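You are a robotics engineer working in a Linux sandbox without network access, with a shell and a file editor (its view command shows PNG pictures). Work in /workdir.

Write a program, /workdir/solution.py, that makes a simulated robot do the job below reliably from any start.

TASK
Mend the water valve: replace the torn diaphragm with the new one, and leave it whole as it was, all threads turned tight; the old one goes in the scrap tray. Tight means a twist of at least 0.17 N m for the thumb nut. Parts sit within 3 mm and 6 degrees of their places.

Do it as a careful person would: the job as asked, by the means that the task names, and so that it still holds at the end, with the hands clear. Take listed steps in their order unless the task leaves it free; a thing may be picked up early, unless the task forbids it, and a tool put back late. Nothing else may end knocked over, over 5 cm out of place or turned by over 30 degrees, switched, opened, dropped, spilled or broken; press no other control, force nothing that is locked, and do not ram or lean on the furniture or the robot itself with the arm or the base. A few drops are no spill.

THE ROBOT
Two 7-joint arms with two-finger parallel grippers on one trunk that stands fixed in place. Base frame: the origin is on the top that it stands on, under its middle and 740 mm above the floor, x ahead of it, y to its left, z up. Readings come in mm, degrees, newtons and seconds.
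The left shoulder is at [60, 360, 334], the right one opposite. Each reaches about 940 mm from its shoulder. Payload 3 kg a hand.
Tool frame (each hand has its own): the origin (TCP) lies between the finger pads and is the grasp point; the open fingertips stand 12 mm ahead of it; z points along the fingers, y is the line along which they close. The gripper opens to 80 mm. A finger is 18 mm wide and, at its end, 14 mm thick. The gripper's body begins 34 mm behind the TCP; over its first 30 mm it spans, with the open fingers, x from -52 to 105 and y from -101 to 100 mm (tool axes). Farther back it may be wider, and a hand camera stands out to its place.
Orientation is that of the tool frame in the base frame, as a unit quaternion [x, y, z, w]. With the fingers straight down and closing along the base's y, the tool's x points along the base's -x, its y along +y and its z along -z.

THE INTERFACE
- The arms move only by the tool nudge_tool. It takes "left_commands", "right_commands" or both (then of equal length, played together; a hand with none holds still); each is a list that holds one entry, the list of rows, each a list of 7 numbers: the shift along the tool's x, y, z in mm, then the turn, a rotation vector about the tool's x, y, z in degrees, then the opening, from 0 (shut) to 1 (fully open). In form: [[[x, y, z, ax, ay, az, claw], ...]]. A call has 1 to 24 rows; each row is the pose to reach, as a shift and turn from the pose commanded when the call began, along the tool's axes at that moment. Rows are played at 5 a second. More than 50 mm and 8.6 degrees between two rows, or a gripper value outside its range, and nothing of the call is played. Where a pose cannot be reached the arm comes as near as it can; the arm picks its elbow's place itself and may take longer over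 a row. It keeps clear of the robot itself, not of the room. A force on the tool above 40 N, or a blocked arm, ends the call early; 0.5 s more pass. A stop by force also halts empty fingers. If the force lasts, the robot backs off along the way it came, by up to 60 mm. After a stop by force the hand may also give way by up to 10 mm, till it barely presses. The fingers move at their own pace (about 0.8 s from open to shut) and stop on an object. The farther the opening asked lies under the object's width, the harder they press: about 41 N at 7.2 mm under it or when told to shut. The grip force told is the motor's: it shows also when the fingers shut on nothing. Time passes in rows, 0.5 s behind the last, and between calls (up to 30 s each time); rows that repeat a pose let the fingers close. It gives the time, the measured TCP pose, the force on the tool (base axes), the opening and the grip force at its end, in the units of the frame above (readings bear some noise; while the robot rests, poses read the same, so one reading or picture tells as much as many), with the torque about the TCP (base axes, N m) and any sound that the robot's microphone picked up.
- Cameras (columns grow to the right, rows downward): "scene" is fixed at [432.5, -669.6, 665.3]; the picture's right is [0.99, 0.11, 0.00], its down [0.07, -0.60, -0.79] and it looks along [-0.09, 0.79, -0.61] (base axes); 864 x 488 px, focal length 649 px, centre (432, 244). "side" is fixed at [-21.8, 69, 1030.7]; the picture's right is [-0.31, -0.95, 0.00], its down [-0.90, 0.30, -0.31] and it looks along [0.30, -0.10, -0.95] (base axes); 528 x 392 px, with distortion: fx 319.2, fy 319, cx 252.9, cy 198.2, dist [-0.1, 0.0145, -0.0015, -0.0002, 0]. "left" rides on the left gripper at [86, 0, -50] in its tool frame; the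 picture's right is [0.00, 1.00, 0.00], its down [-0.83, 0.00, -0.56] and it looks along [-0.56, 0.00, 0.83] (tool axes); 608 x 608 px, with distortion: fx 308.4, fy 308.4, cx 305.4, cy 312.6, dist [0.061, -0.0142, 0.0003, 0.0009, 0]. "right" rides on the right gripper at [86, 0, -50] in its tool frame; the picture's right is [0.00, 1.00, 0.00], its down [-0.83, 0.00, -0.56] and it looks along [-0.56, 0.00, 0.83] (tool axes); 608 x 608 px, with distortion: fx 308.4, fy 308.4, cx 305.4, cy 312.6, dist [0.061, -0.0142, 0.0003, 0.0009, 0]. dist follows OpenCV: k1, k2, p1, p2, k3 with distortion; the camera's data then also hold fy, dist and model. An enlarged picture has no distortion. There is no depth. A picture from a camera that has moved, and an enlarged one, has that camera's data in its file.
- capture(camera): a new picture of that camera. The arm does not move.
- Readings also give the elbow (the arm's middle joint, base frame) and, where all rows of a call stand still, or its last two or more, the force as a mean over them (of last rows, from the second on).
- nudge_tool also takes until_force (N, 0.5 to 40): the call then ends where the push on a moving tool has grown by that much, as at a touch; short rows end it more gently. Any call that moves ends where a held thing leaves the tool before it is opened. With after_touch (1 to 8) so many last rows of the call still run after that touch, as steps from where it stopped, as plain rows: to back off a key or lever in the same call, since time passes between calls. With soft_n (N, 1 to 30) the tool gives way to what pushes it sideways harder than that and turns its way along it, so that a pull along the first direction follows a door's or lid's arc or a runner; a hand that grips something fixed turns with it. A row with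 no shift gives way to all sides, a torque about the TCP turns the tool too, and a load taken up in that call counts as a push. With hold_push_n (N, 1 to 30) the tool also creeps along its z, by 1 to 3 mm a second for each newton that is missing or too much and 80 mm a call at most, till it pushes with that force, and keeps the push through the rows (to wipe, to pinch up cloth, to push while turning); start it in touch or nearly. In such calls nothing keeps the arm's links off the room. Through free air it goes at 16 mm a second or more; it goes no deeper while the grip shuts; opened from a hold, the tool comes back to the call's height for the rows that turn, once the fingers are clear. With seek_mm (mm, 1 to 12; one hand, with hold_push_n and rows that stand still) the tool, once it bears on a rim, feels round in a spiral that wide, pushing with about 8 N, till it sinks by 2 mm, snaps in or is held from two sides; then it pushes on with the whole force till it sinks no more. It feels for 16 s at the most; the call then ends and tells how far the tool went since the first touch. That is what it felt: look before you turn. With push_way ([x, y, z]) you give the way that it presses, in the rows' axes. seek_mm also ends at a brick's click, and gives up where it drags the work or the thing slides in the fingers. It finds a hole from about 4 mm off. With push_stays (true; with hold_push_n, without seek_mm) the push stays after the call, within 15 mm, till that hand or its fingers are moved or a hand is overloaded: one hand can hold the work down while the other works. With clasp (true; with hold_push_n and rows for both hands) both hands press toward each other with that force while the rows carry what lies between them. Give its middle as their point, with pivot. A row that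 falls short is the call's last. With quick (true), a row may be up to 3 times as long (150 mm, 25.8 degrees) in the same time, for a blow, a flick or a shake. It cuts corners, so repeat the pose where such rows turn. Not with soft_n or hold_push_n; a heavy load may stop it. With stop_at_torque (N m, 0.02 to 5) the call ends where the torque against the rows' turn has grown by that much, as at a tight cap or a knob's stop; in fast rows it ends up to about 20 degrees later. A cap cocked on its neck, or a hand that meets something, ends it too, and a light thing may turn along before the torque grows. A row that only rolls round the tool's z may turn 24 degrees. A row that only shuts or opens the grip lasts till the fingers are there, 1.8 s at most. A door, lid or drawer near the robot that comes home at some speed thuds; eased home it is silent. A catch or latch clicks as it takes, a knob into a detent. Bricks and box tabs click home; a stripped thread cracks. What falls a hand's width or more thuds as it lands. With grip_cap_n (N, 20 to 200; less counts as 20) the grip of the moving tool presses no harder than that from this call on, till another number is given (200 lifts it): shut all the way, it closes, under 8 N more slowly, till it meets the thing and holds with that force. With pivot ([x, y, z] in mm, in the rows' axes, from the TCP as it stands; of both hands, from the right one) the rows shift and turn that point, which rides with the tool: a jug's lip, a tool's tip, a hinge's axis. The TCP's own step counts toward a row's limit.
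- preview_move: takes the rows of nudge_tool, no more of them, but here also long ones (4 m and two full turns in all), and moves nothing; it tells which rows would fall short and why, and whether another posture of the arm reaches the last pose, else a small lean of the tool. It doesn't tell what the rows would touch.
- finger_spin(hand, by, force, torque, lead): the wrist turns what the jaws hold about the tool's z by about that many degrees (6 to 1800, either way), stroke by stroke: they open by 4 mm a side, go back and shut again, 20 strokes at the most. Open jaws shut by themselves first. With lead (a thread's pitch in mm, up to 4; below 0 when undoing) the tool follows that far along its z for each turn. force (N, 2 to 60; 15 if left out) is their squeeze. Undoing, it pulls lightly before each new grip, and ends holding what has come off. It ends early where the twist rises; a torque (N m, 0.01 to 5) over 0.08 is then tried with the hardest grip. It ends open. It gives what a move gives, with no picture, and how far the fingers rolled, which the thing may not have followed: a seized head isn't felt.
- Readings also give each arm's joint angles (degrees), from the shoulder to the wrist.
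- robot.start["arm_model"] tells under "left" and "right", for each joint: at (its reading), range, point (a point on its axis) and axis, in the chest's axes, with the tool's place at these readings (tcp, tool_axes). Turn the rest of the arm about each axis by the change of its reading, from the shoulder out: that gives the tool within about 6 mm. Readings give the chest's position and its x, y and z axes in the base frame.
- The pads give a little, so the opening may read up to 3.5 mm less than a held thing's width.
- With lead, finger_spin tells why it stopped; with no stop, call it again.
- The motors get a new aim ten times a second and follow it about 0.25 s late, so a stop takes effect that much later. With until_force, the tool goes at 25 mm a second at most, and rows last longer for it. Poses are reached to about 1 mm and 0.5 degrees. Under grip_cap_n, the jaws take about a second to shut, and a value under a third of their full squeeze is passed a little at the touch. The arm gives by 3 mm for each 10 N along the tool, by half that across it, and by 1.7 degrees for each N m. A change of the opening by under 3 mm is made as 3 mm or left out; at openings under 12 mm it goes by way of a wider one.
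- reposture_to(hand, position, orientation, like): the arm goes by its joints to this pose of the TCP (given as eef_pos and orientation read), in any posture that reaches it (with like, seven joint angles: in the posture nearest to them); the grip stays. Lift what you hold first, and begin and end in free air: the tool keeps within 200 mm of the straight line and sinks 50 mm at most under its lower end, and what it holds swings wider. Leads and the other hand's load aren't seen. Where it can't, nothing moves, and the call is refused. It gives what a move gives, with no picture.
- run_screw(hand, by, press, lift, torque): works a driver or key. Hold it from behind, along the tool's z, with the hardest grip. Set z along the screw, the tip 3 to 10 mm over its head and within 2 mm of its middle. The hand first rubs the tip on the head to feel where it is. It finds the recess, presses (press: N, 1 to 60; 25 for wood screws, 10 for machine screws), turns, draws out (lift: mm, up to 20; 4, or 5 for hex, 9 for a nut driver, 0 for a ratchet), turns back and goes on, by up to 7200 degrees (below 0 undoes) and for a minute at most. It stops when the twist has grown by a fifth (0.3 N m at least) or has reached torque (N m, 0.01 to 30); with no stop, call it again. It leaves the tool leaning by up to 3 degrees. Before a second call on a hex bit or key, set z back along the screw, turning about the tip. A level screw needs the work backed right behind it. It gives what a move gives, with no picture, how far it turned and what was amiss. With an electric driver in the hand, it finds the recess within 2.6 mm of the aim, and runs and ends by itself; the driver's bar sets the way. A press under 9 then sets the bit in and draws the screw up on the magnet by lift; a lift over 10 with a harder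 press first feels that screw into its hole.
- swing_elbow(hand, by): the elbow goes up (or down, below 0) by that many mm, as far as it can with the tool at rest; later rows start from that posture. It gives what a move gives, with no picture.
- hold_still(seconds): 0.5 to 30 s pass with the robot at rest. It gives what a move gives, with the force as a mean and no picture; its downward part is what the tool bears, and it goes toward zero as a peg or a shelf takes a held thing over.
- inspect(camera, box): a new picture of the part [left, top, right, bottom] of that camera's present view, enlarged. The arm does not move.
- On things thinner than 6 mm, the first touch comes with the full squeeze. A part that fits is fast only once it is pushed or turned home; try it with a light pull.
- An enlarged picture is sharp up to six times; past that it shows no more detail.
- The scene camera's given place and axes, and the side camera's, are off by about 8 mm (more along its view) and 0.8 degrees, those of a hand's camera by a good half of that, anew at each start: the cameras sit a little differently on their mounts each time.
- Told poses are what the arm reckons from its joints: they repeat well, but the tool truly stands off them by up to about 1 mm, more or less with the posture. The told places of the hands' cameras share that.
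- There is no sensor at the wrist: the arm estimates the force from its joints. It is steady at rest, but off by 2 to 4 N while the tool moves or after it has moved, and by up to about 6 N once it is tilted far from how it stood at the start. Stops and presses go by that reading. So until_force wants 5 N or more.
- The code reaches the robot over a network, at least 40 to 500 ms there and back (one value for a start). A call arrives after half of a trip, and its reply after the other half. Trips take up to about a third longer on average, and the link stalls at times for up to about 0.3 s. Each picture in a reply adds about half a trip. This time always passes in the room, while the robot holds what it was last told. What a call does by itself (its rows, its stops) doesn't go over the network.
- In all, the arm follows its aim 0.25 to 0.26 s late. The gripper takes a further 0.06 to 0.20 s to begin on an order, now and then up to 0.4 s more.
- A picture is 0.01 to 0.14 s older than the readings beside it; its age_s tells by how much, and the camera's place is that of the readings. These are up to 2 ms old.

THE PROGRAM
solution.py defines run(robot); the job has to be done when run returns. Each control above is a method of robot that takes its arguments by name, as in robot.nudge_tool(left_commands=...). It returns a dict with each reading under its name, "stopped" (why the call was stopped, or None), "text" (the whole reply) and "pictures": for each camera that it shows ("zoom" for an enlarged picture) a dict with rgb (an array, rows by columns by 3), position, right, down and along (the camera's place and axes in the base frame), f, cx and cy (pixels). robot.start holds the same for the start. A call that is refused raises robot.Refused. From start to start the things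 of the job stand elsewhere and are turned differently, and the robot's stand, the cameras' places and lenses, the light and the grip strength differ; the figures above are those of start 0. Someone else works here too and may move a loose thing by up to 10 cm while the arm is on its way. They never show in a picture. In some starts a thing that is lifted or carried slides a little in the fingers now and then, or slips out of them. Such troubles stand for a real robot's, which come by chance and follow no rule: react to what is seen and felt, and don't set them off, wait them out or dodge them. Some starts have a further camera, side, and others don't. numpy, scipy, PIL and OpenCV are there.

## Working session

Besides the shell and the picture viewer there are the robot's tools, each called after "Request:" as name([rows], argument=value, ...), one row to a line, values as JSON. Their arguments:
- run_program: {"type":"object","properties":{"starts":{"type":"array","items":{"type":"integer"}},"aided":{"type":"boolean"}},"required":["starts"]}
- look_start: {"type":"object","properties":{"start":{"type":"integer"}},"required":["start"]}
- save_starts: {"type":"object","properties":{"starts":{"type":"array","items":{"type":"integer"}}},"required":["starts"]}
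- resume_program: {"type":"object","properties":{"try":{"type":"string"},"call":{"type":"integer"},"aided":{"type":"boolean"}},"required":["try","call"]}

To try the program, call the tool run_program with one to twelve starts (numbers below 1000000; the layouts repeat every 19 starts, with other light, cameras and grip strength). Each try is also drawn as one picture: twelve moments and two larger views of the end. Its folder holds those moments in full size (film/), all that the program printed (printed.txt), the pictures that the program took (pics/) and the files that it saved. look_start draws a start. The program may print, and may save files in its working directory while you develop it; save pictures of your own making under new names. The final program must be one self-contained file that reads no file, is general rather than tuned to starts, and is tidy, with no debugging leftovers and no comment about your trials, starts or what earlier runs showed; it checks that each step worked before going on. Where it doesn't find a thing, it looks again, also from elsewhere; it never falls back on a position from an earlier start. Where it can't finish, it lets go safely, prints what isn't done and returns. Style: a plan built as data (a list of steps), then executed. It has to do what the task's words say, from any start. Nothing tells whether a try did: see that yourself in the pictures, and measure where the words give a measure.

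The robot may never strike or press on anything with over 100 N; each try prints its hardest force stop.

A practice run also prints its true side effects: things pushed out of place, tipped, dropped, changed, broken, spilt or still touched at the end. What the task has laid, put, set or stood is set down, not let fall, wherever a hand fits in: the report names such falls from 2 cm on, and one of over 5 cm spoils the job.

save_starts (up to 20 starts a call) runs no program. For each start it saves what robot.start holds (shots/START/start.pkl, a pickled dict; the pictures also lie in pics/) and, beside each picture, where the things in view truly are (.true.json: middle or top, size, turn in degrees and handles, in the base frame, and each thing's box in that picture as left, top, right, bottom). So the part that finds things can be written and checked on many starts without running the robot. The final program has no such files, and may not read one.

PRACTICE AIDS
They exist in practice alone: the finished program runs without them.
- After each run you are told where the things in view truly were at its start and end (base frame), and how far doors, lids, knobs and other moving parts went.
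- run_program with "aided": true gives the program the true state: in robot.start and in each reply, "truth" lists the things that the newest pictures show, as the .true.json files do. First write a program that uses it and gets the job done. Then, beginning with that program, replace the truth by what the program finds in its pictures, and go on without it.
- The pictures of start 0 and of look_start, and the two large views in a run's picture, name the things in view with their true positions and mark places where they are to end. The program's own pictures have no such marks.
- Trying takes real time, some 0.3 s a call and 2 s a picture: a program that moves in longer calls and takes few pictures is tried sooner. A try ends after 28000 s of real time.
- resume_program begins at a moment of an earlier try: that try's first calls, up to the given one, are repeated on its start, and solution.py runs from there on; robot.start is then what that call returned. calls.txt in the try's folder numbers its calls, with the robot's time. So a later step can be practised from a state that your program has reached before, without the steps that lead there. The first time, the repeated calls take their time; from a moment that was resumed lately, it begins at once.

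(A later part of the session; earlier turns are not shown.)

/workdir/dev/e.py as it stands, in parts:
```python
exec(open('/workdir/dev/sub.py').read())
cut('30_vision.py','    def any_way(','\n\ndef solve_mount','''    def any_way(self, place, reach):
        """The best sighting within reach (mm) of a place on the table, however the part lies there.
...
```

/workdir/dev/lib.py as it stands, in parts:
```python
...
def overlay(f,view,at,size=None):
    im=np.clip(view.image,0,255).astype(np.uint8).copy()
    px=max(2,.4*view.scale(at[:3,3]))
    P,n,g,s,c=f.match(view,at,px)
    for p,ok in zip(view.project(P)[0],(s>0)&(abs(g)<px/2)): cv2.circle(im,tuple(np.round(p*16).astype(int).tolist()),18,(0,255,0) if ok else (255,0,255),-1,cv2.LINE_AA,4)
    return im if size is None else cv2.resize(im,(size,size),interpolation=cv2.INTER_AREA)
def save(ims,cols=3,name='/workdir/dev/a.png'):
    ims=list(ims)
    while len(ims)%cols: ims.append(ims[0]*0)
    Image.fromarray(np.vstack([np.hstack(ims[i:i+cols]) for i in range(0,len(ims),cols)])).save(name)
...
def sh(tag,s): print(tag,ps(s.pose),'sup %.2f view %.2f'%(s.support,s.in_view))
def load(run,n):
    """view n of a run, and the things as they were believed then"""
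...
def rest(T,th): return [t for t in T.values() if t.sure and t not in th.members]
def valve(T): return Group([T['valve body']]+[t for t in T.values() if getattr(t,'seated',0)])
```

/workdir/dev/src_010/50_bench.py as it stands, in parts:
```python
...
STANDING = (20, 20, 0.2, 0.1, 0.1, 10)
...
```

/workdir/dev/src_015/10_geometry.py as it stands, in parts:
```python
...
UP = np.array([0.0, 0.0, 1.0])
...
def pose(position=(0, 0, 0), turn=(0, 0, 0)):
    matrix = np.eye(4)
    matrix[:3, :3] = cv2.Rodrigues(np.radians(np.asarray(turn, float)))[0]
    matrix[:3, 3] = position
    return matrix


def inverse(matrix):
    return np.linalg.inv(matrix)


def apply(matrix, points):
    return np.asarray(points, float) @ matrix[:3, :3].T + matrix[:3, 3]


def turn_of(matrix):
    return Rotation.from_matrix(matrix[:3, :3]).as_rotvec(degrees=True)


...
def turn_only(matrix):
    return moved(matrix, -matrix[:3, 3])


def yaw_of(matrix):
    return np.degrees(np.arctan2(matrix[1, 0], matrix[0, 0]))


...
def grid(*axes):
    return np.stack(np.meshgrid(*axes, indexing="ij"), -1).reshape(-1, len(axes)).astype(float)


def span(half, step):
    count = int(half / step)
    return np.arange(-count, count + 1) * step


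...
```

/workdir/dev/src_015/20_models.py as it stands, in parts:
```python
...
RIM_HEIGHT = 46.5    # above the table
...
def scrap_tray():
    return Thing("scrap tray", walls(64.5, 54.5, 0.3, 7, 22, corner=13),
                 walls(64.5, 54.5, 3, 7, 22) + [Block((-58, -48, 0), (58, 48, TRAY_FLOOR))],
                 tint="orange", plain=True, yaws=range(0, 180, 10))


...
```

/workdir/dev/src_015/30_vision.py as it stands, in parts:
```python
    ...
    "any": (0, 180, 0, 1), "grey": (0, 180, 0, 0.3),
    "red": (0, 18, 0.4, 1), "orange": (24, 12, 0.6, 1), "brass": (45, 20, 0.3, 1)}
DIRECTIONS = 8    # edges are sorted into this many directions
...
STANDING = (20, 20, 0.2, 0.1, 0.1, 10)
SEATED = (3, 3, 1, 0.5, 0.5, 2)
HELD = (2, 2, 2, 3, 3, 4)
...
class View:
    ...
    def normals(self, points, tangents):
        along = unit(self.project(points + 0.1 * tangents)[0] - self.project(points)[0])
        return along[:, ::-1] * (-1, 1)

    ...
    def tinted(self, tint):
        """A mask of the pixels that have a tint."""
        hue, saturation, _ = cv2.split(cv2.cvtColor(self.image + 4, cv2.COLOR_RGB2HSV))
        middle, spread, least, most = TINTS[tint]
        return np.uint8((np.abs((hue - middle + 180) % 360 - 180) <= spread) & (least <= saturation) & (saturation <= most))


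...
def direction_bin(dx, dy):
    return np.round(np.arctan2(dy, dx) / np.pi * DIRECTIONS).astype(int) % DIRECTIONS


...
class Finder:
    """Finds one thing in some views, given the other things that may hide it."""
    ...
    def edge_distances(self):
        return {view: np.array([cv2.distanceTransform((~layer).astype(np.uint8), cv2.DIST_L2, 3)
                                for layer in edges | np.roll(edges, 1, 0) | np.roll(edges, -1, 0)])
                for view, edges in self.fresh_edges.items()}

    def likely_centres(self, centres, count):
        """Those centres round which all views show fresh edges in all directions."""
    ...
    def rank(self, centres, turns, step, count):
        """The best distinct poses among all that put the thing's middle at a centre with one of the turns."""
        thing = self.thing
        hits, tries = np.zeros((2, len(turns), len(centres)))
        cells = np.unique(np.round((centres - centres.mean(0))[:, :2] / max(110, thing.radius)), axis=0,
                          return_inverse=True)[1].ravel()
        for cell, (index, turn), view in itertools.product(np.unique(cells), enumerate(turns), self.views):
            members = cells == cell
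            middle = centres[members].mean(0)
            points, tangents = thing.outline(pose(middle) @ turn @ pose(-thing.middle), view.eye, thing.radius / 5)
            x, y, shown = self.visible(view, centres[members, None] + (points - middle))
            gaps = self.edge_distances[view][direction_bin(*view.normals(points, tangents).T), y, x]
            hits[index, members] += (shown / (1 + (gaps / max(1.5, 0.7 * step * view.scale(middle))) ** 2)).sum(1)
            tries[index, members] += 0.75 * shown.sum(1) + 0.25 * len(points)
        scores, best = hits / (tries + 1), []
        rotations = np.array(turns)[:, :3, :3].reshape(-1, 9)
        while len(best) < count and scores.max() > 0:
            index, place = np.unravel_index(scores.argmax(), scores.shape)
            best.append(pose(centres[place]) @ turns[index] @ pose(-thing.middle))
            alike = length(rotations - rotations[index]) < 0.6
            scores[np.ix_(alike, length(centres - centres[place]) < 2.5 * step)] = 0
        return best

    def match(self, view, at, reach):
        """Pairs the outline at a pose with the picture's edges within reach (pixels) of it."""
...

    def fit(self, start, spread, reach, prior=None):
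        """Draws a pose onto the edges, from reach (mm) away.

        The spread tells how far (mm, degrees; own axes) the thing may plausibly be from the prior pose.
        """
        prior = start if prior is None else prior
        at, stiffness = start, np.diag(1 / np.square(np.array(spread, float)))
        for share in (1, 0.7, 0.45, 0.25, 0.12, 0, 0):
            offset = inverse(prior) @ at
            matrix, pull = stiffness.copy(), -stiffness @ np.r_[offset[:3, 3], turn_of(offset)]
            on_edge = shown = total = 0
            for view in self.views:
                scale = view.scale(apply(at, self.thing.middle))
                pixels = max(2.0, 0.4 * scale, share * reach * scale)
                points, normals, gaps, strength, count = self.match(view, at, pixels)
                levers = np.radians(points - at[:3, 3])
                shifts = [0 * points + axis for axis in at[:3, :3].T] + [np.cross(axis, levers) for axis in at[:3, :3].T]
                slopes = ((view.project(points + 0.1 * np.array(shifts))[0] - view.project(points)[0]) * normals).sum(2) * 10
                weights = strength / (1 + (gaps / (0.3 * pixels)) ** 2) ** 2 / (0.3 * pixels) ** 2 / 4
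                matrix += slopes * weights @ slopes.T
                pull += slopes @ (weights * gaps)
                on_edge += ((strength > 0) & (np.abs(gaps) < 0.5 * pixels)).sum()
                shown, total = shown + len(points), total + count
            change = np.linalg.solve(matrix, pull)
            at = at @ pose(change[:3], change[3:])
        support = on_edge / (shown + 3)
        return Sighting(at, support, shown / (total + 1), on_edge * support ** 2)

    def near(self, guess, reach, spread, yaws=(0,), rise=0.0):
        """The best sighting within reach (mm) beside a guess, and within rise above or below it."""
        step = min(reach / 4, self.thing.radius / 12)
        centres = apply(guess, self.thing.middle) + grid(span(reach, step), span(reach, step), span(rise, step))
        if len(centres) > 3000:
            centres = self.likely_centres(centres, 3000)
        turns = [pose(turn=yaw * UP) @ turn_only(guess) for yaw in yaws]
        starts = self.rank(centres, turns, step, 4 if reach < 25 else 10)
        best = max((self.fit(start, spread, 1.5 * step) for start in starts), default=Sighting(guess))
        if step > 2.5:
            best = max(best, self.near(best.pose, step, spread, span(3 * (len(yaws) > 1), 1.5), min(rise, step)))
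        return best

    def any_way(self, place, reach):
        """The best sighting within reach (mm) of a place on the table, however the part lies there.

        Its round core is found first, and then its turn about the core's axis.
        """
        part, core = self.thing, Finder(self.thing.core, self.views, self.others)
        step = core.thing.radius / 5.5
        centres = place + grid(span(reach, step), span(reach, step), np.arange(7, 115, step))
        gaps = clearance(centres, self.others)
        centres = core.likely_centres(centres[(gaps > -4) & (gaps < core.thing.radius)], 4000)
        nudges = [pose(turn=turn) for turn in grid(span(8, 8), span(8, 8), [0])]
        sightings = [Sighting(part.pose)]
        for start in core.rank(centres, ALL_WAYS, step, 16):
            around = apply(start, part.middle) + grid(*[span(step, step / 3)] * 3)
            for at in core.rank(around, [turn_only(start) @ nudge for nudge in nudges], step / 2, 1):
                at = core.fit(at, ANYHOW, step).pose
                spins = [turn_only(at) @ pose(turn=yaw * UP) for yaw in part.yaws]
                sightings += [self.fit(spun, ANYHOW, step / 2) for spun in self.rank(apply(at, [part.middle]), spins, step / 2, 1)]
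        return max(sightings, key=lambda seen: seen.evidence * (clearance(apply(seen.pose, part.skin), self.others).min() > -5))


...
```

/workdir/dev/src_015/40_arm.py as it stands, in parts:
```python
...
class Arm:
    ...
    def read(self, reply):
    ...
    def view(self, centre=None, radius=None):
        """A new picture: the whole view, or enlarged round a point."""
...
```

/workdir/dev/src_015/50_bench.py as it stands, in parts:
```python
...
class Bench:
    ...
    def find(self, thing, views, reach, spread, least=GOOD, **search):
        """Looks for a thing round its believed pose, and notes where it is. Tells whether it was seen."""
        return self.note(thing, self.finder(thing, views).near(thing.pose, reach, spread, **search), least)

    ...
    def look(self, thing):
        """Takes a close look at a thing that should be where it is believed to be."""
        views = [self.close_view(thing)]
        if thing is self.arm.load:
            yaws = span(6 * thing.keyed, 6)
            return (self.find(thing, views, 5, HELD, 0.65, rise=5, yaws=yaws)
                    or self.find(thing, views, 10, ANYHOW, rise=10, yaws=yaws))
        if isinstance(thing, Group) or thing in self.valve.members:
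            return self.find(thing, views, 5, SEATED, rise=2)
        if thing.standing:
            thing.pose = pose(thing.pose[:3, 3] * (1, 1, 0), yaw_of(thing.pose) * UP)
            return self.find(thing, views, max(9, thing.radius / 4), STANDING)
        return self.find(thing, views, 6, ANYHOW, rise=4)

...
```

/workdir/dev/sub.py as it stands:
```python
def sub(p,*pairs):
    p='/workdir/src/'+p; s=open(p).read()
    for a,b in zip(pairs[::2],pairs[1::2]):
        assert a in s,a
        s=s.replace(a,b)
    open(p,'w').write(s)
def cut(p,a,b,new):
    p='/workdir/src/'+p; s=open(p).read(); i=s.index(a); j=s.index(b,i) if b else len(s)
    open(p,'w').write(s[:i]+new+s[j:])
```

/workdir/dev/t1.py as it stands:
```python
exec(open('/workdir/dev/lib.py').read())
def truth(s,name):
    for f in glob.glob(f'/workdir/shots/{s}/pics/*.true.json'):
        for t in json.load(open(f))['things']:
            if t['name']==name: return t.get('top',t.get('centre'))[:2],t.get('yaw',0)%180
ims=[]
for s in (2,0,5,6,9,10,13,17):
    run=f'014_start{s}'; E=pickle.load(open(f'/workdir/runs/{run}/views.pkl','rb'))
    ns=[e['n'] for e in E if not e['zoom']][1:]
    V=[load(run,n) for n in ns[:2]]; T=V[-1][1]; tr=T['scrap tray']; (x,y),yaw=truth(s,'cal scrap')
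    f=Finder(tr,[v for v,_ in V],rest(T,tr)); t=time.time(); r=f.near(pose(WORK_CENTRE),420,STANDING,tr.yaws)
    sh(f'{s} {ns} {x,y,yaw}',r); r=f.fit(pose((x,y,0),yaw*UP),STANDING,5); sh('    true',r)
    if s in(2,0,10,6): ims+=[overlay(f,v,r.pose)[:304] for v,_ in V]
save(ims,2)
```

```bash
cd /workdir && for s in 19 32; do dev/lg 015_start$s . 600 | grep -B12 'does not sit' | sed -E "s/nudge //; s/ Tz [-0-9.]+//; s/ g [0-9.]+//; s/ t[0-9.]+ / /; s/ q \[[^]]*\]//; s/stopped in //; s/\((left|right) hand\)://; s/\{'grip_cap_n': 200\} //; s/-?0\.0,/0/g; s/,//g; s/ \([0-9.]+s\)//; s/ merit.*//" | cut -c1-190; done
```

```text
 #411 r n1 [0.7 0.4 -0.3 -0.1 0 0.1 0.0] -> [226.4 51.0 70.6] yaw 179.3 lean 25.3 w 9.6 F [0.3 -0.7 -1.3]
 see#412 valve body*: [228.86 51.3 46.79] [-0.8 0.13 -0. ] moved [-0.04 -0.11 -0.13] sup 0.62 view 0.84
 see#413 new diaphragm: [228.8 50.93 49.89] [-0.92 -0.48 -0.79] moved [-0.07 -0.03 -0.23] sup 0.64 view 0.85
 see#413 new diaphragm: [228.79 50.93 49.86] [-0.94 -0.2 -0.71] moved [-0.08 -0.03 -0.26] sup 0.62 view 0.86
 #414 r n1 [0.2 -0.4 0 0.1 -0.3 -0.1 0.0] -> [226.6 51.7 70.3] yaw 179.2 lean 26.0 w 9.4 F [-0.7 -0.8 -0.7]
 #415 r n1 [-0.1 0.3 -0.2 0.1 0.4 -0.1 0.0] -> [226.6 51.5 70.3] yaw 179.5 lean 25.7 w 9.4 F [0.2 -1.2 -1.1]
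 #416 r n4 [4.3 0 9.0 0 0 0 0.0] {'until_force': 6} -> [227.2 52.3 67.4] yaw 179.5 lean 25.7 w 9.9 F [1.2 0.3 -1.4] row 4  the force on the tool changed
 #417 r n10 [0 0 0 0 0 0 0.0] {'hold_push_n': 8 'seek_mm': 2} -> [234.0 49.8 63.9] yaw 178.5 lean 25.5 w 9.9 F [-3.7 2.1 7.5]
 #418 r n1 [0 0 0 0 0 0 0.3] -> [234.0 49.7 63.9] yaw 178.5 lean 25.5 w 21.0 F [0.1 0.1 -1.0]
 #419 r n3 [0 0 -40 0 0 0 0.3] -> [253.4 48.9 97.2] yaw 178.5 lean 25.5 w 21.0 F [-0.2 -0.4 -1.2]
 see#420 valve body*: [224.71 51.66 46.58] [-0.23 -0.27 -0.64] moved [-4.15 0.36 -0.21] sup 0.38 view 1.00
 see#421 new diaphragm: [231.41 50.32 42.76] [ 0.73 0.09 -1.81] moved [-4.89 0.38 -0.39] sup 0.80 view 0.83
fit new diaphragm: the new diaphragm does not sit in its place
--
 #590 r n2 [-1.4 -0.4 10.9 0.1 0 0 0.0] -> [228.8 0.5 100.7] yaw -179.3 lean 0.9 w 22.6 F [0.6 -1.5 0.0]
 #591 r n1 [0.1 0.3 -0.3 0.1 0 0 0.0] -> [228.7 0.5 100.8] yaw -179.3 lean 0.9 w 22.6 F [0.7 -1.4 0.1]
 #592 r n1 [0.2 0.3 -0.2 0.1 0 0 0.0] -> [229.3 0 101.9] yaw -179.3 lean 0.8 w 22.6 F [-0.1 -0.8 -0.9]
 #593 r n1 [-0.4 -0.2 0.9 0 0 0 0.0] -> [229.1 -0.3 99.9] yaw -179.3 lean 0.9 w 22.6 F [0.4 -0.9 -0.9]
 see#594 valve body*: [229.74 51.6 47.06] [-0.84 -0.11 0.27] moved [-0.04 0.01 -0.08] sup 0.79 view 0.86
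 see#595 first nut: [229.72 -0.5 70.96] [ -1. -0.64 -59.43] moved [-0.46 0.09 0.2 ] sup 0.78 view 0.87
 #596 r n1 [0.2 -0.3 -0.9 0.3 0.1 0 0.0] -> [229.1 0.1 101.0] yaw -179.3 lean 0.9 w 22.6 F [0.3 -0.8 -0.8]
 #597 r n6 [0 0 14.7 0 0 0 0.0] {'until_force': 6} -> [228.9 -0.4 88.8] yaw -179.3 lean 1.0 w 22.6 F [0 -2.2 -0.6] row 6  the force on the tool changed
 #598 r n1 [0 0 0 0 0 0 0.4] -> [229.2 0.1 89.1] yaw -179.3 lean 0.5 w 33.6 F [0.3 -1.1 -0.2]
 #599 r n3 [0 0 -40 0 0 0 0.4] -> [229.6 0.4 129.3] yaw -179.3 lean 0.5 w 33.6 F [0.3 -0.7 -1.4]
 see#600 valve body*: [229.21 49.55 45.56] [-0.2 0.19 -0.01] moved [-0.54 -2.04 -1.49] sup 0.27 view 1.00
 see#601 first nut: [229.06 -2.64 57.76] [ -0.05 -0.18 -59.43] moved [-0.46 -1.98 -2.1 ] sup 0.78 view 1.00
fit first nut: the first nut does not sit in its place
 see#339 valve body*: [281.55 -48.76 45.91] [-1.05 0.24 0.12] moved [-0.03 -0.08 -0.01] sup 0.75 view 0.92
 see#340 first nut: [ 282.16 -100.16 70.69] [ -1.04 0.03 -30.19] moved [-0.35 -0.06 0.2 ] sup 0.86 view 0.80
 #341 l n1 [0.5 0 -0.2 0.1 0 0 0.0] -> [281.7 -99.9 99.1] yaw 14.9 lean 0.7 w 22.5 F [-0.2 -0.3 0.1]
 #342 l n1 [0.4 0 -0.2 0.1 0 0 0.0] -> [280.6 -100.8 99.6] yaw 14.9 lean 0.7 w 22.5 F [0.3 0.2 -0.3]
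 #343 l n1 [-0.9 0.6 0.3 0.1 0 0 0.0] -> [281.7 -100 99.7] yaw 14.9 lean 0.8 w 22.5 F [0.4 -0.3 0.5]
 #344 l n1 [0.3 0.1 0.4 0.1 -0.2 0 0.0] -> [281.2 -99.8 99.1] yaw 14.9 lean 0.9 w 22.5 F [-0.2 0.7 0.4]
 #345 l n6 [0.2 0 14.7 0 0 0 0.0] {'until_force': 6} -> [280.9 -100.7 95.7] yaw 14.8 lean 1.3 w 22.5 F [-0.2 -0.4 -0.1] row 4  the force on the tool changed
 #346 l n10 [0 0 0 0 0 0 0.0] {'hold_push_n': 8 'soft_n': 2} -> [280 -102.1 87.6] yaw 15.2 lean 0.6 w 22.5 F [-1.4 -3.0 4.9]
 #347 l n1 [0 0 0 0 0 0 0.4] -> [280.1 -102.0 87.5] yaw 15.3 lean 0.6 w 33.6 F [0.8 -0.4 0.3]
 #348 l n3 [0 0 -40 0 0 0 0.4] -> [280.4 -100.6 125.3] yaw 15.3 lean 0.6 w 33.6 F [1.1 -0.5 1.4]
 see#349 valve body*: [281.65 -50.1 44.83] [-0.73 0.44 -0.25] moved [ 0.1 -1.34 -1.09] sup 0.40 view 1.00
 see#350 first nut: [ 280.36 -103.09 57.67] [ 0.44 0.46 -29.95] moved [ 0.2 -0.98 -1.52] sup 0.83 view 1.00
fit first nut: the first nut does not sit in its place
--
 #385 l n1 [-0.4 0.3 -0.1 0.1 -0.2 0 0.0] -> [281.9 -99.5 100.1] yaw -179.9 lean 1.7 w 23.0 F [0 0.2 -1.5]
 see#386 valve body*: [281.63 -50.99 45.02] [-0.84 0.29 0.6 ] moved [ 0.08 -2.23 -0.9 ] sup 0.32 view 0.95
 see#387 first nut: [ 282.12 -100.04 70.61] [ -1.14 0.15 -29.83] moved [ 0.32 0.13 -0.11] sup 0.86 view 0.91
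 #388 l n1 [-0.5 0.3 -0.2 0 0.2 0 0.0] -> [280.7 -100.2 101.1] yaw -179.9 lean 1.6 w 23.0 F [0.4 -0.5 -1.5]
 #389 l n1 [0.7 -0.4 0.7 0.1 -0.4 0 0.0] -> [281.9 -99.5 100.0] yaw -179.9 lean 1.7 w 23.0 F [-1.7 -0.1 0.1]
 #390 l n1 [-0.5 0.3 -0.3 0 0.2 0 0.0] -> [281.9 -99.5 100.1] yaw -179.9 lean 1.7 w 23.0 F [-1.8 -0.2 0.1]
 #391 l n1 [-0.5 0.3 -0.2 0 0.2 0 0.0] -> [280.4 -100.3 100.7] yaw -179.9 lean 1.6 w 23.0 F [-1.8 -0.8 -0.1]
 #392 l n6 [0.1 -0.1 14.7 0 0 0 0.0] {'until_force': 6} -> [280.9 -100.9 88.6] yaw -179.9 lean 1.6 w 23.0 F [-0.6 -2.5 0.3] row 6  the force on the tool changed
 #393 l n1 [0 0 0 0 0 0 0.4] -> [281.2 -99.9 88.5] yaw -179.9 lean 1.4 w 34.0 F [0.1 -1.1 0.7]
 #394 l n3 [0 0 -40 0 0 0 0.4] -> [280.8 -99.7 128.1] yaw -179.9 lean 1.4 w 34.0 F [1.3 -0.1 0.5]
 see#395 valve body*: [281.75 -50.22 45.48] [-0.4 0.35 -0.05] moved [ 0.2 -1.46 -0.44] sup 0.39 view 1.00
 see#396 first nut: [ 281.11 -103.39 57.48] [ -0.3 -0.34 -29.83] moved [-0.25 -1.89 -1.63] sup 0.75 view 1.00
fit first nut: the first nut does not sit in its place
```

```bash
cd /workdir && cat > dev/t5.py <<'E'
exec(open('/workdir/dev/lib.py').read())
import re
cases=[]; allS=[]
for d in sorted(glob.glob('/workdir/runs/015_*')):
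    for l in open(d+'/printed.txt'):
        m=re.match(r' *see#(\d+) valve body\*.* sup ([\d.]+)',l)
        if m and int(m[1])>50:
            allS.append(float(m[2]))
            if float(m[2])<.55: cases.append((d.split('/')[-1],int(m[1]),float(m[2])))
print(len(allS),np.percentile(allS,[5,10,25,50,75,95]),len(cases))
ims=[]
for run,n,s0 in cases[::2]:
    v,T=load(run,n); g=valve(T); f=Finder(g,[v],rest(T,g))
    a=f.near(g.pose,5,(3,3,1,1.5,1.5,2),rise=2); b=f.fit(a.pose,(3,3,1,1.5,1.5,2),3); c=f.fit(g.pose,(3,3,1,1.5,1.5,2),5)
    print(run[9:],n,s0,'%.2f %.2f %.2f'%(a.support,b.support,c.support),b.pose[:3,3]-g.pose[:3,3],turn_of(g.pose),turn_of(b.pose))
    if len(ims)<6 and b.support<.65: ims.append(overlay(f,v,b.pose,500))
if ims: save(ims)
E
python dev/t5.py
```

```text
407 [0.36 0.43 0.65 0.74 0.8  0.85] 70
19 86 0.45 0.53 0.74 0.57 [-0.13  1.38 -0.02] [ 1.13  0.12 -0.07] [-0.94  0.15 -0.05]
19 420 0.38 0.40 0.45 0.36 [-3.75  0.29 -0.46] [-0.8   0.13 -0.  ] [ 0.23 -1.45 -0.84]
19 486 0.36 0.43 0.80 0.80 [ 0.98 -1.44 -0.01] [-0.8   0.13 -0.  ] [ 1.09  0.04 -0.08]
19 497 0.37 0.41 0.63 0.78 [ 0.81 -1.55 -0.71] [-0.8   0.13 -0.  ] [ 0.53 -0.25 -0.08]
19 635 0.54 0.73 0.75 0.18 [-0.38 -2.77  0.01] [-0.84 -0.11  0.27] [ 1.29 -0.17 -0.11]
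20 93 0.47 0.56 0.82 0.82 [0.66 0.9  0.25] [0.92 0.09 0.43] [-1.24  0.05  0.42]
22 258 0.47 0.46 0.66 0.74 [-0.35 -0.58 -0.36] [-0.95 -0.01  0.35] [-0.34 -0.16  0.45]
22 354 0.33 0.38 0.69 0.32 [ 0.05 -1.21 -0.32] [-1.02  0.72  0.79] [0.97 0.74 0.84]
22 395 0.33 0.55 0.68 0.31 [ 0.17 -1.72  0.03] [-1.02  0.72  0.79] [1.16 0.67 0.87]
22 416 0.47 0.65 0.66 0.34 [ 0.41 -1.98 -0.04] [-1.02  0.72  0.79] [1.17 0.74 0.28]
22 439 0.43 0.68 0.67 0.27 [ 0.79 -2.11  0.06] [-1.02  0.72  0.79] [1.08 0.66 0.23]
26 162 0.54 0.55 0.84 0.84 [-0.54  0.48  0.06] [-0.51 -0.04  0.  ] [-1.    0.01  0.  ]
26 276 0.26 0.27 0.33 0.78 [ 0.04 -1.15 -1.45] [-1.02  0.01 -0.27] [-0.7   1.07 -0.16]
26 383 0.51 0.67 0.83 0.83 [-0.31 -0.94 -0.05] [-1.43 -0.02  0.17] [ 0.63 -0.06  0.07]
26 468 0.39 0.40 0.59 0.36 [-0.05  1.24 -0.09] [0.65 0.08 0.34] [-0.6   0.16  0.29]
26 516 0.41 0.53 0.64 0.23 [ 0.53  2.1  -0.11] [0.65 0.08 0.34] [-1.33 -0.04  0.12]
28 261 0.5 0.56 0.74 0.75 [0.15 0.6  0.21] [ 0.11 -0.01  0.26] [-1.09 -0.04  0.23]
29 374 0.46 0.45 0.66 0.66 [ 0.03  0.75 -0.23] [-0.96  0.21  0.11] [-1.33  0.36  0.17]
30 228 0.42 0.49 0.54 0.57 [-0.26 -1.43 -1.28] [-0.94 -0.05  0.08] [-0.13 -1.13  0.18]
30 250 0.39 0.39 0.54 0.72 [-0.13 -1.37 -0.46] [-0.94 -0.05  0.08] [ 0.34 -0.13  0.23]
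30 323 0.43 0.52 0.65 0.27 [-0.65 -1.68  0.09] [-1.06 -0.13  0.12] [ 0.92 -0.12 -0.16]
30 365 0.32 0.34 0.61 0.33 [-0.76 -1.52 -0.19] [-1.06 -0.13  0.12] [ 0.75 -0.13 -0.38]
30 404 0.51 0.62 0.72 0.67 [ 0.15 -1.36 -0.05] [-1.06 -0.13  0.12] [ 1.08 -0.2  -0.25]
32 382 0.32 0.37 0.61 0.59 [ 0.19 -1.44 -0.32] [-1.05  0.24  0.12] [0.84 0.33 0.26]
32 395 0.39 0.45 0.56 0.50 [ 0.4  -1.28  0.06] [-1.05  0.24  0.12] [ 0.73  0.23 -0.62]
32 436 0.35 0.40 0.64 0.61 [ 0.4  -0.88  0.01] [-1.05  0.24  0.12] [0.95 0.21 0.11]
32 449 0.33 0.33 0.34 0.31 [ 0.03 -0.22 -0.12] [-1.05  0.24  0.12] [-1.17 -0.1   0.02]
32 577 0.4 0.43 0.64 0.63 [-0.83 -1.29 -0.25] [-1.05  0.24  0.12] [ 1.05  0.1  -0.46]
32 650 0.43 0.44 0.63 0.66 [0.17 0.6  0.12] [-0.93  0.04 -0.44] [-1.11  0.21 -0.6 ]
36 251 0.51 0.51 0.51 0.51 [ 0.27 -0.16  0.01] [-1.18  0.08  0.17] [-1.14  0.05  0.26]
36 364 0.36 0.39 0.48 0.40 [ 0.15 -1.34 -1.03] [-0.9   0.24  0.36] [ 0.26 -1.07  0.2 ]
36 406 0.38 0.50 0.62 0.22 [ 0.22 -3.34 -0.14] [-0.9   0.24  0.36] [1.18 0.29 0.35]
36 428 0.38 0.45 0.61 0.24 [ 0.31 -3.68  0.01] [-0.9   0.24  0.36] [1.17 0.28 0.49]
36 452 0.52 0.70 0.70 0.15 [ 0.22 -4.06  0.34] [-0.9   0.24  0.36] [0.96 0.15 0.47]
37 408 0.53 0.53 0.72 0.75 [-0.69 -0.47 -0.12] [ 0.73 -0.22  0.12] [ 0.89 -0.23  0.46]
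```

```bash
cd /workdir && python - <<'E'
import sys; sys.path.insert(0,'dev')
from sub import *
cut('30_vision.py','    def near(self','    def any_way','''    def near(self, guess, reach, spread, yaws=(0,), rolls=(0,), rise=0.0):
        """The best sighting within reach (mm) beside a guess, and within rise above or below it."""
        step = min(reach / 4, self.thing.radius / 12)
        centres = apply(guess, self.thing.middle) + grid(span(reach, step), span(reach, step), span(rise, step))
        if len(centres) > 3000:
            centres = self.likely_centres(centres, 3000)
        turns = [pose(turn=yaw * UP) @ turn_only(guess) @ pose(turn=(roll, 0, 0)) for yaw in yaws for roll in rolls]
        starts = self.rank(centres, turns, step, 4 if reach < 25 else 10)
        best = max(self.fit(start, spread, 1.5 * step) for start in [guess] + starts)
        if step > 2.5:
            finer = self.near(best.pose, step, spread, span(3 * (len(yaws) > 1), 1.5), rise=min(rise, step))
            return max(best, finer)
        for _ in range(2):
            best = max(best, self.fit(best.pose, spread, 3))
        return best

''')
sub('30_vision.py','''    def fit(self, start, spread, reach, prior=None):''','''    def fit(self, start, spread, reach):''','''plausibly be from the prior pose.
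        """
        prior = start if prior is None else prior
''','''plausibly be from the start.
        """
''','inverse(prior) @ at','inverse(start) @ at','SEATED = (3, 3, 1, 0.5, 0.5, 2)','SEATED = (3, 3, 1, 1, 1, 2)')
E
cat > dev/t5.py <<'E'
exec(open('/workdir/dev/lib.py').read())
import re
cases=[]; allS=[]
for d in sorted(glob.glob('/workdir/runs/015_*')):
    for l in open(d+'/printed.txt'):
        m=re.match(r' *see#(\d+) valve body\*.* sup ([\d.]+)',l)
        if m and int(m[1])>50 and float(m[2])<.62: cases.append((d.split('/')[-1],int(m[1]),float(m[2])))
ims=[];R=[]
for run,n,s0 in cases[int(sys.argv[1])::2]:
    v,T=load(run,n); g=valve(T); f=Finder(g,[v],rest(T,g)); t=time.time()
    a=f.near(g.pose,5,SEATED,rise=2,rolls=(-2,-1,0,1,2)); t=time.time()-t
    lv=pose(g.pose[:3,3]*(1,1,0)+RIM_HEIGHT*UP,yaw_of(g.pose)*UP)
    b=f.near(lv,5,SEATED,rise=0,rolls=(-1,0,1)); c=f.near(lv,5,(3,3,.5,.7,.4,2),rise=0,rolls=(-1,0,1),yaws=(-1,0,1))
    R.append([s0,a.support,b.support,c.support,t])
    if min(R[-1][1:4])<.58 or np.ptp(R[-1][1:4])>.08: print(run[9:],n,np.round(R[-1],2),*[np.round(np.r_[x.pose[2,3],turn_of(x.pose)],1) for x in(a,b,c)])
print(np.percentile(R,[0,10,50],axis=0))
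E
(python dev/t5.py 0 > /tmp/a.txt & python dev/t5.py 1 > /tmp/b.txt; wait); cat /tmp/a.txt /tmp/b.txt
```

```text
19 420 [0.38 0.5  0.5  0.5  0.37] [46.9  1.1  0.1 -0.2] [46.8  1.1  0.1 -0.1] [46.8  1.1  0.1 -0.1]
32 436 [0.35 0.65 0.38 0.36 0.54] [45.9  1.   0.2  0.1] [45.5  1.   0.1  0.6] [45.7  1.2 -0.1  0.6]
36 251 [0.51 0.51 0.51 0.52 0.33] [46.8 -1.1  0.1  0.3] [46.8 -1.2  0.1  0.3] [46.8 -1.1  0.   0.3]
[[0.26 0.5  0.38 0.36 0.26]
 [0.35 0.61 0.6  0.6  0.28]
 [0.44 0.68 0.68 0.68 0.57]]
[[0.26 0.59 0.61 0.61 0.26]
 [0.32 0.63 0.63 0.63 0.28]
 [0.43 0.68 0.67 0.68 0.57]]
```

```bash
cd /workdir && python - <<'E'
import sys; sys.path.insert(0,'dev')
from sub import *
sub('50_bench.py','return self.find(thing, views, 5, SEATED, rise=2)','return self.find(thing, views, 5, SEATED, rise=2, rolls=span(2, 1))')
E
cat > dev/t2.py <<'E'
exec(open('/workdir/dev/lib.py').read())
ims=[]
for s,n in ((19,420),(36,251),(32,436)):
    v,T=load(f'015_start{s}',n); g=valve(T); f=Finder(g,[v],rest(T,g)); a=f.near(g.pose,5,SEATED,rise=2,rolls=span(2,1)); ims.append(overlay(f,v,a.pose,560))
for s,n in ((28,553),(28,571),(36,545)):
    E=[e['n'] for e in pickle.load(open(f'/workdir/runs/015_start{s}/views.pkl','rb'))]; n=min(E,key=lambda k:abs(k-n+.1))
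    v,T=load(f'015_start{s}',n); g=T['scrap tray']; f=Finder(g,[v],rest(T,g)); a=f.near(g.pose,20,STANDING); sh(n,a); im=overlay(f,v,a.pose); im[cv2.Canny(v.tinted('orange')*255,50,50)>0]=255; ims.append(cv2.resize(im,(560,560),interpolation=cv2.INTER_AREA))
save(ims)
E
python dev/t2.py
```

```text
551 [ 177.99 -199.88   -0.  ] [ 0.   -0.   67.75] sup 0.87 view 0.25
571 [ 180.85 -189.18   -0.03] [ 0.   -0.   67.75] sup 0.49 view 0.99
545 [ 378.11 -255.02   -0.09] [ -0.02  -0.02 106.44] sup 0.49 view 0.99
```

View /workdir/dev/a.png

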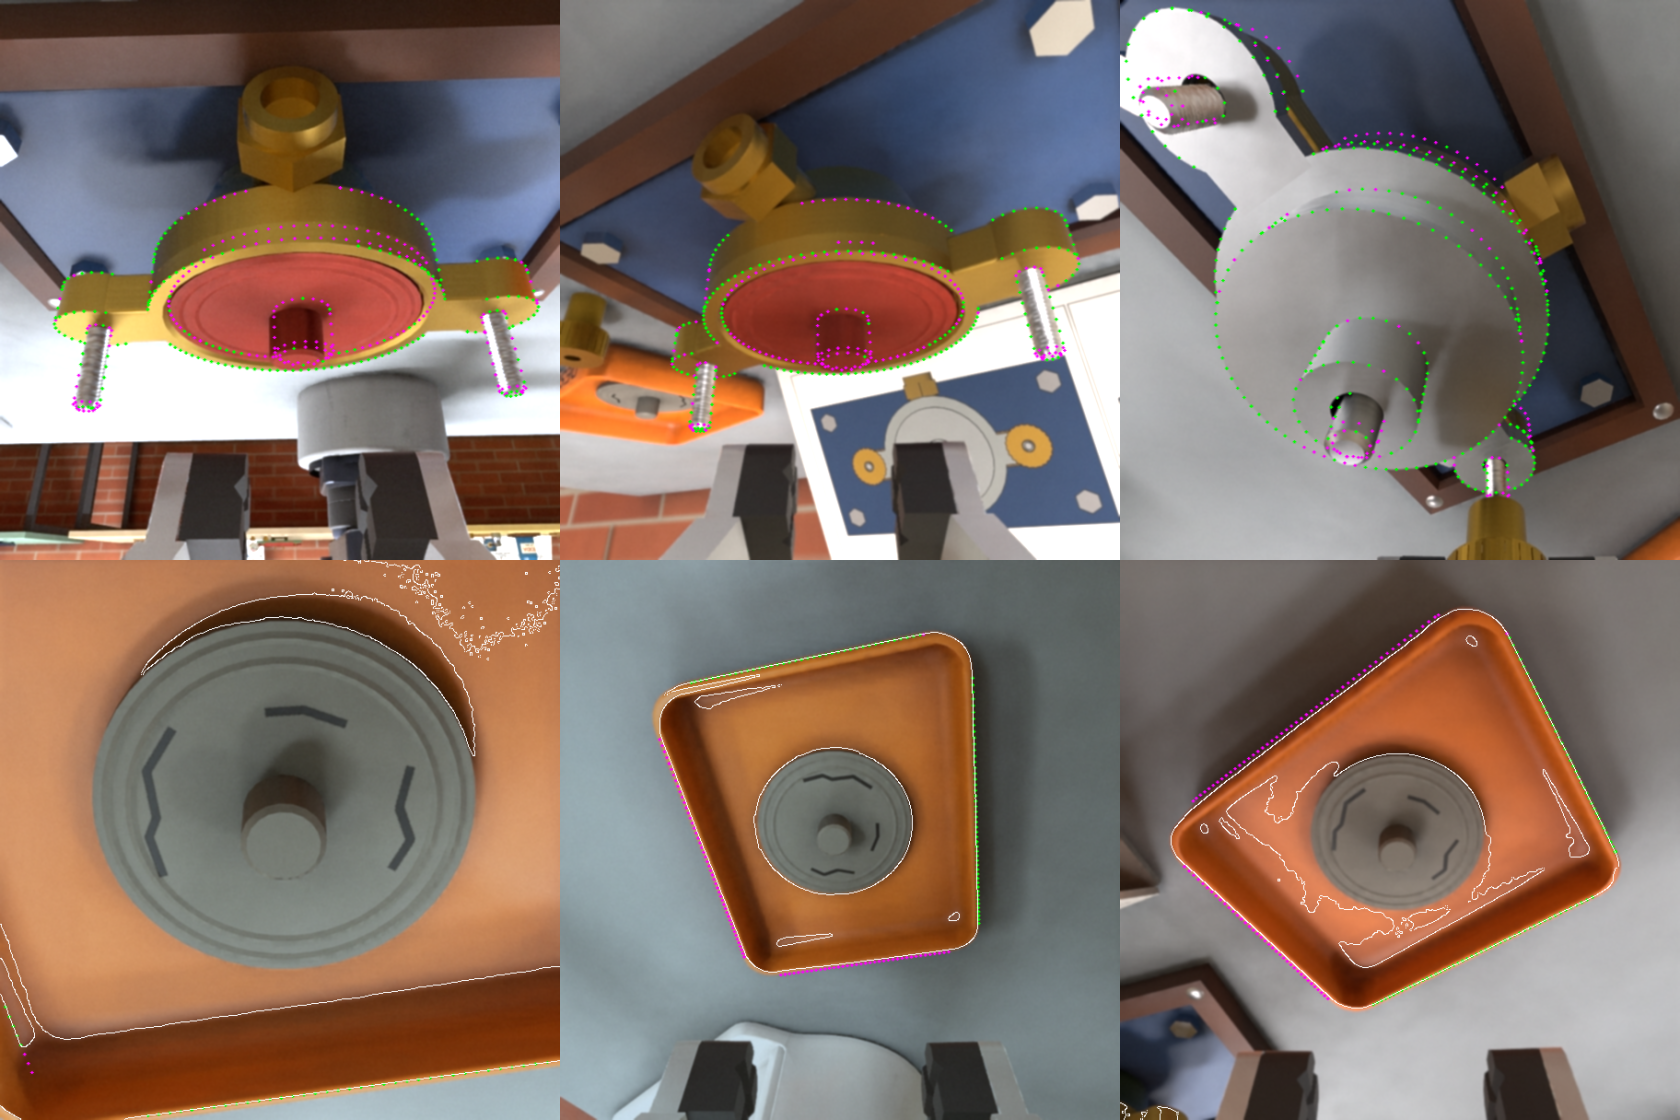

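```bash
cd /workdir && python - <<'E'
import sys; sys.path.insert(0,'dev')
from sub import *
sub('50_bench.py','''        if isinstance(thing, Group) or thing in self.valve.members:
            return self.find(thing, views, 5, SEATED, rise=2, rolls=span(2, 1))''','''        if isinstance(thing, Group):
            return self.find(thing, views, 5, SEATED, 0.35, rise=2, rolls=span(2, 1))
        if thing in self.valve.members:
            return self.find(thing, views, 5, SEATED, rise=2)''')
sub('30_vision.py','(24, 12, 0.6, 1)','(24, 13, 0.48, 1)','pixels = max(2.0, 0.4 * scale, share * reach * scale)','pixels = max(2.0, (5 if self.thing.plain else 0.4) * scale, share * reach * scale)',
'''            gaps = self.edge_distances[view][direction_bin(*view.normals(points, tangents).T), y, x]
''','''            gaps = self.edge_distances[view][direction_bin(*view.normals(points, tangents).T), y, x].clip(max=1e3)
''')
E
python dev/t2.py; python dev/t1.py | grep -v true;  dev/lg 015_start20 'STEP 1[7-9]|see#(4[5-9]|5[0-9]).*second nut|finge|tight' 330 | sed -E 's/ q \[[^]]*\]//; s/ yaw.* F / /; s/\{.*\}//; s/moved.*sup//' | cut -c1-200
```

```text
551 [ 181.89 -189.36   -0.  ] [-0.    0.   67.51] sup 0.92 view 0.21
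571 [ 181.23 -188.95   -0.02] [ 0.   -0.01 67.8 ] sup 0.98 view 0.99
545 [ 377.66 -255.46   -0.08] [ -0.01  -0.02 106.6 ] sup 0.98 view 0.99
2 [42, 45, 48] (239.0, -185.0, 103.0) [ 239.59 -184.2     0.03] [ -0.01   0.   103.29] sup 0.98 view 0.99
0 [42, 45] (247.0, -142.0, 95.0) [ 247.02 -142.09    0.03] [-0.01  0.   95.69] sup 0.98 view 0.99
5 [42, 45] (321.0, -196.0, 63.0) [ 322.65 -195.41    0.02] [-0.01 -0.   63.24] sup 0.98 view 0.99
6 [42, 45] (347.0, -333.0, 93.0) [ 347.07 -331.79    0.02] [-0.01  0.   92.7 ] sup 0.96 view 0.72
9 [41, 44] (180.0, -189.0, 68.0) [ 178.86 -189.41    0.04] [-0.01  0.   67.9 ] sup 0.97 view 0.89
10 [42, 45] (243.0, -272.0, 75.0) [ 241.49 -271.92    0.02] [-0.01 -0.   75.04] sup 0.97 view 0.83
13 [42, 45] (324.0, -292.0, 118.0) [ 321.36 -290.57    0.03] [ -0.02   0.   118.22] sup 0.81 view 0.79
17 [42, 45] (376.0, -255.0, 106.0) [ 375.47 -250.69    0.02] [ -0.01  -0.   106.82] sup 0.97 view 0.96
== STEP 16 tighten first nut call 352 t 710.4 wall 1219
 #403 t850.5 finge r n1 [0]  -> [279.2, 48.8, 82.3] [-0.8, -1.6, 0.1] Tz 0.03 the twist at the wrist rose to the torque asked for fingers rolled: 28.0 strokes: 2
== STEP 17 fit second nut call 406 t 852.1 wall 1549
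== STEP 18 tighten second nut call 428 t 888.1 wall 1605
 #476 t1024.5 finge r n1 [0]  -> [279.6, 150.9, 82.2] [-1.5, -0.8, 0.3] Tz 0.0 fingers rolled: 60.0 strokes: 3
 see#479 second nut: [278.97 150.8 53.01] [ 0.33 0.3 -75.1 ]  0.85 view 1.00 merit 0.85 (0.2s)
tighten second nut: the second nut is not tight yet
 see#483 second nut: [278.77 150.91 53.28] [ 0.17 0.63 -75.15]  0.79 view 1.00 merit 0.79 (0.3s)
 #497 t1064.5 finge r n1 [0]  -> [279.6, 151.6, 82.7] [-0.6, -1.6, -1.9] Tz 0.13 fingers rolled: 60.0 strokes: 1
 see#500 second nut: [279.49 151.3 53.22] [ 0.14 0.3 -75.24]  0.87 view 1.00 merit 0.87 (0.2s)
tighten second nut: the second nut is not tight yet
 see#504 second nut: [279.65 151.48 53.56] [ 0.78 0.15 -75.27]  0.83 view 1.00 merit 0.83 (0.2s)
 #518 t1105.4 finge r n1 [0]  -> [279.2, 151.4, 82.3] [0.6, 0.1, -0.6] Tz 0.14 fingers rolled: 60.0 strokes: 1
 see#521 second nut: [279.52 151.65 52.78] [ 0.12 0.11 -75.22]  0.84 view 1.00 merit 0.84 (0.2s)
tighten second nut: the second nut is not tight yet
 see#525 second nut: [279.11 151.51 53.07] [ -0.04 0.18 -75.18]  0.85 view 1.00 merit 0.85 (0.2s)
 #539 t1153.4 finge r n1 [0]  -> [279.7, 151.8, 81.9] [-1.5, -0.9, -0.6] Tz -0.01 fingers rolled: 60.0 strokes: 2
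 see#542 second nut: [279.25 151.98 52.74] [ -0.36 -0.01 -75.25]  0.88 view 1.00 merit 0.88 (0.2s)
tighten second nut: the second nut is not tight yet
 see#547 second nut: [279.57 152.11 53.1 ] [ 0.2 -0.13 -75.34]  0.79 view 1.00 merit 0.79 (0.2s)
 #561 t1202.1 finge r n1 [0]  -> [279.0, 152.3, 82.3] [0.2, -0.9, -1.8] Tz -0.05 the twist at the wrist rose to the torque asked for fingers rolled: 1.0 strokes: 2
 see#564 second nut: [279.11 152.13 52.45] [ 0.08 -0.35 -75.18]  0.80 view 1.00 merit 0.80 (0.2s)
== STEP 19 tighten first nut call 564 t 1203.7 wall 2167
 #581 t1246.7 finge r n1 [0]  -> [278.7, 48.3, 81.9] [-1.5, -1.1, -0.4] Tz 0.01 the twist at the wrist rose to the torque asked for fingers rolled: 11.0 strokes: 2
```

```bash
cd /workdir && python - <<'E'
import pickle
for r,a,b,sgn in (('015_start20',420,600,1),('015_start22',340,460,-1),('015_start30',320,440,-1)):
    last=None
    for e in pickle.load(open(f'runs/{r}/views.pkl','rb')):
        if not(a<e['n']<b or 45<e['n']<56): continue
        T=e['truth'] or []; c=[x for x in T if x['name']=='valve cover']; t=[x for x in T if x['name']=='thumb nut' and x['centre'][2]>50 and c and (x['centre'][1]-c[0]['centre'][1])*sgn>0]
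        s=t and ([round(v,2) for v in t[0]['centre']],t[0].get('yaw'),t[0].get('tilt'),[round(v,2) for v in c[0]['centre']],c[0].get('tilt'))
        if t and s!=last: print(r,e['n'],s); last=s
E
for s in 19 20 22 26 27 28 29 30 32 33 36 37; do echo -n "$s g: "; grep -oE ' w 2[0-4]\.[0-9] g [0-9.]+' runs/015_start$s/printed.txt | awk '{print int($4)}' | sort -n | uniq -c | awk '$1>3&&$2>2{printf "%s(%s) ",$2,$1}'; grep -oE '(rose to the torque asked for )?fingers rolled: [0-9.]+ strokes: [0-9]' runs/015_start$s/printed.txt | sed 's/rose to the torque asked for /OK/; s/fingers rolled: //; s/ strokes: /\//' | tr '\n' ' '; echo; done; dev/lg 015_start20 '^ #4[4-7][0-9] .* 258' 300 | sed -E 's/.*-> //; s/ yaw.* w / w /; s/ q .*//'
```

```text
015_start20 46 ([280.0, 151.0, 67.0], -90.0, 1, [280.0, 99.0, 65.0], 1)
015_start20 422 ([280.0, 150.0, 86.0], -58.0, 1, [279.0, 99.0, 65.0], 1)
015_start20 427 ([280.0, 151.0, 73.0], -58.0, 1, [279.0, 99.0, 65.0], 1)
015_start20 478 ([280.0, 151.0, 67.0], -74.0, 1, [279.0, 99.0, 65.0], 1)
015_start20 520 ([280.0, 152.0, 67.0], -75.0, 1, [280.0, 100.0, 65.0], 1)
015_start20 541 ([280.0, 152.0, 67.0], -75.0, 0, [280.0, 100.0, 65.0], 0)
015_start20 563 ([280.0, 152.0, 67.0], -75.0, 0, [279.0, 100.0, 65.0], 0)
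015_start20 583 ([280.0, 152.0, 67.0], -76.0, 1, [279.0, 100.0, 65.0], 1)
015_start22 47 ([280.0, 47.0, 66.0], -90.0, 1, [280.0, 99.0, 65.0], 1)
015_start22 344 ([281.0, 50.0, 85.0], -105.0, 1, [279.0, 102.0, 65.0], 1)
015_start22 354 ([280.0, 47.0, 72.0], -104.0, 1, [279.0, 100.0, 65.0], 1)
015_start22 395 ([280.0, 47.0, 66.0], -59.0, 1, [279.0, 99.0, 65.0], 1)
015_start22 416 ([280.0, 47.0, 66.0], -120.0, 1, [280.0, 99.0, 65.0], 1)
015_start22 447 ([280.0, 49.0, 67.0], -119.0, 1, [279.0, 101.0, 65.0], 1)
015_start30 46 ([230.0, -3.0, 66.0], -90.0, 1, [230.0, 49.0, 65.0], 1)
015_start30 323 ([230.0, -4.0, 72.0], -102.0, 1, [229.0, 48.0, 65.0], 1)
015_start30 361 ([229.0, -3.0, 66.0], -49.0, 1, [229.0, 48.0, 65.0], 1)
015_start30 382 ([230.0, -3.0, 66.0], -118.0, 1, [229.0, 48.0, 65.0], 1)
015_start30 422 ([230.0, -3.0, 66.0], -117.0, 1, [229.0, 49.0, 65.0], 1)
19 g: 16(25) 17(18) 38(4) 44(41) 45(49) OK2.0/2 OK2.0/2 OK21.0/2 
20 g: 16(18) 17(20) 18(10) 19(4) 38(4) 45(4) 46(34) 47(38) OK28.0/2 60.0/3 60.0/1 60.0/1 60.0/2 OK1.0/2 OK11.0/2 
22 g: 16(21) 17(10) 21(5) 37(7) 43(36) 44(30) 60.0/1 OK16.0/2 OK2.0/2 OK0.0/2 
26 g: 17(30) 20(4) 28(5) 30(5) 35(38) 36(32) OK1.0/2 OK1.0/2 OK22.0/2 
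27 g: 16(25) 17(17) 18(4) 38(4) 44(26) 45(45) OK21.0/2 OK48.0/2 OK22.0/2 
28 g: 17(5) 18(20) 19(17) 20(5) 27(4) 29(5) 33(38) 34(33) OK22.0/2 OK11.0/2 60.0/3 OK2.0/2 
29 g: 17(4) 18(12) 19(27) 33(5) 39(35) 40(35) OK22.0/2 OK2.0/2 OK2.0/2 
30 g: 17(7) 18(15) 19(17) 32(5) 38(38) 39(30) 60.0/1 OK2.0/2 OK1.0/2 OK2.0/2 
32 g: 16(24) 17(14) 18(5) 35(4) 36(4) 43(59) 44(68) OK1.0/2 OK1.0/2 OK2.0/2 
33 g: 17(32) 18(8) 20(5) 30(6) 35(36) 36(47) OK8.0/2 OK2.0/2 OK17.0/2 
36 g: 18(6) 20(25) 29(4) 34(45) 35(28) 60.0/1 OK11.0/2 OK2.0/2 OK0.0/2 
37 g: 16(18) 17(25) 18(7) 39(4) 46(36) 47(40) OK21.0/2 OK17.0/2 OK1.0/2 
[279.0, 150.6, 87.3] w 23.0 g 16.8 F [-0.6, -1.0, -1.2] Tz -0.1
[278.9, 150.6, 87.0] w 23.4 g 16.5 F [-1.0, 0.4, 0.1] Tz -0.08
[279.2, 150.6, 86.5] w 23.0 g 18.1 F [-1.6, -1.9, -0.8] Tz -0.02
[279.6, 150.3, 85.4] w 23.4 g 17.1 F [2.8, -0.8, -0.4] Tz 0.08
[279.2, 150.5, 85.0] w 23.0 g 17.1 F [1.0, -1.0, -0.2] Tz -0.06
[279.6, 150.2, 83.8] w 23.4 g 17.5 F [2.6, -1.0, -0.1] Tz 0.04
[278.9, 150.8, 83.6] w 23.0 g 16.9 F [-1.3, -1.6, -0.3] Tz 0.11
[279.7, 150.2, 82.3] w 23.4 g 17.8 F [1.8, 0.0, -0.2] Tz 0.06
[279.0, 150.5, 82.7] w 23.4 g 19.8 F [-2.4, -2.4, 1.0] Tz 0.03
[278.8, 151.0, 83.1] w 23.4 g 18.7 F [-0.8, -0.9, -0.9] Tz 0.07
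[278.8, 151.0, 83.6] w 23.4 g 17.6 F [-0.2, 2.3, 1.9] Tz 0.07
```

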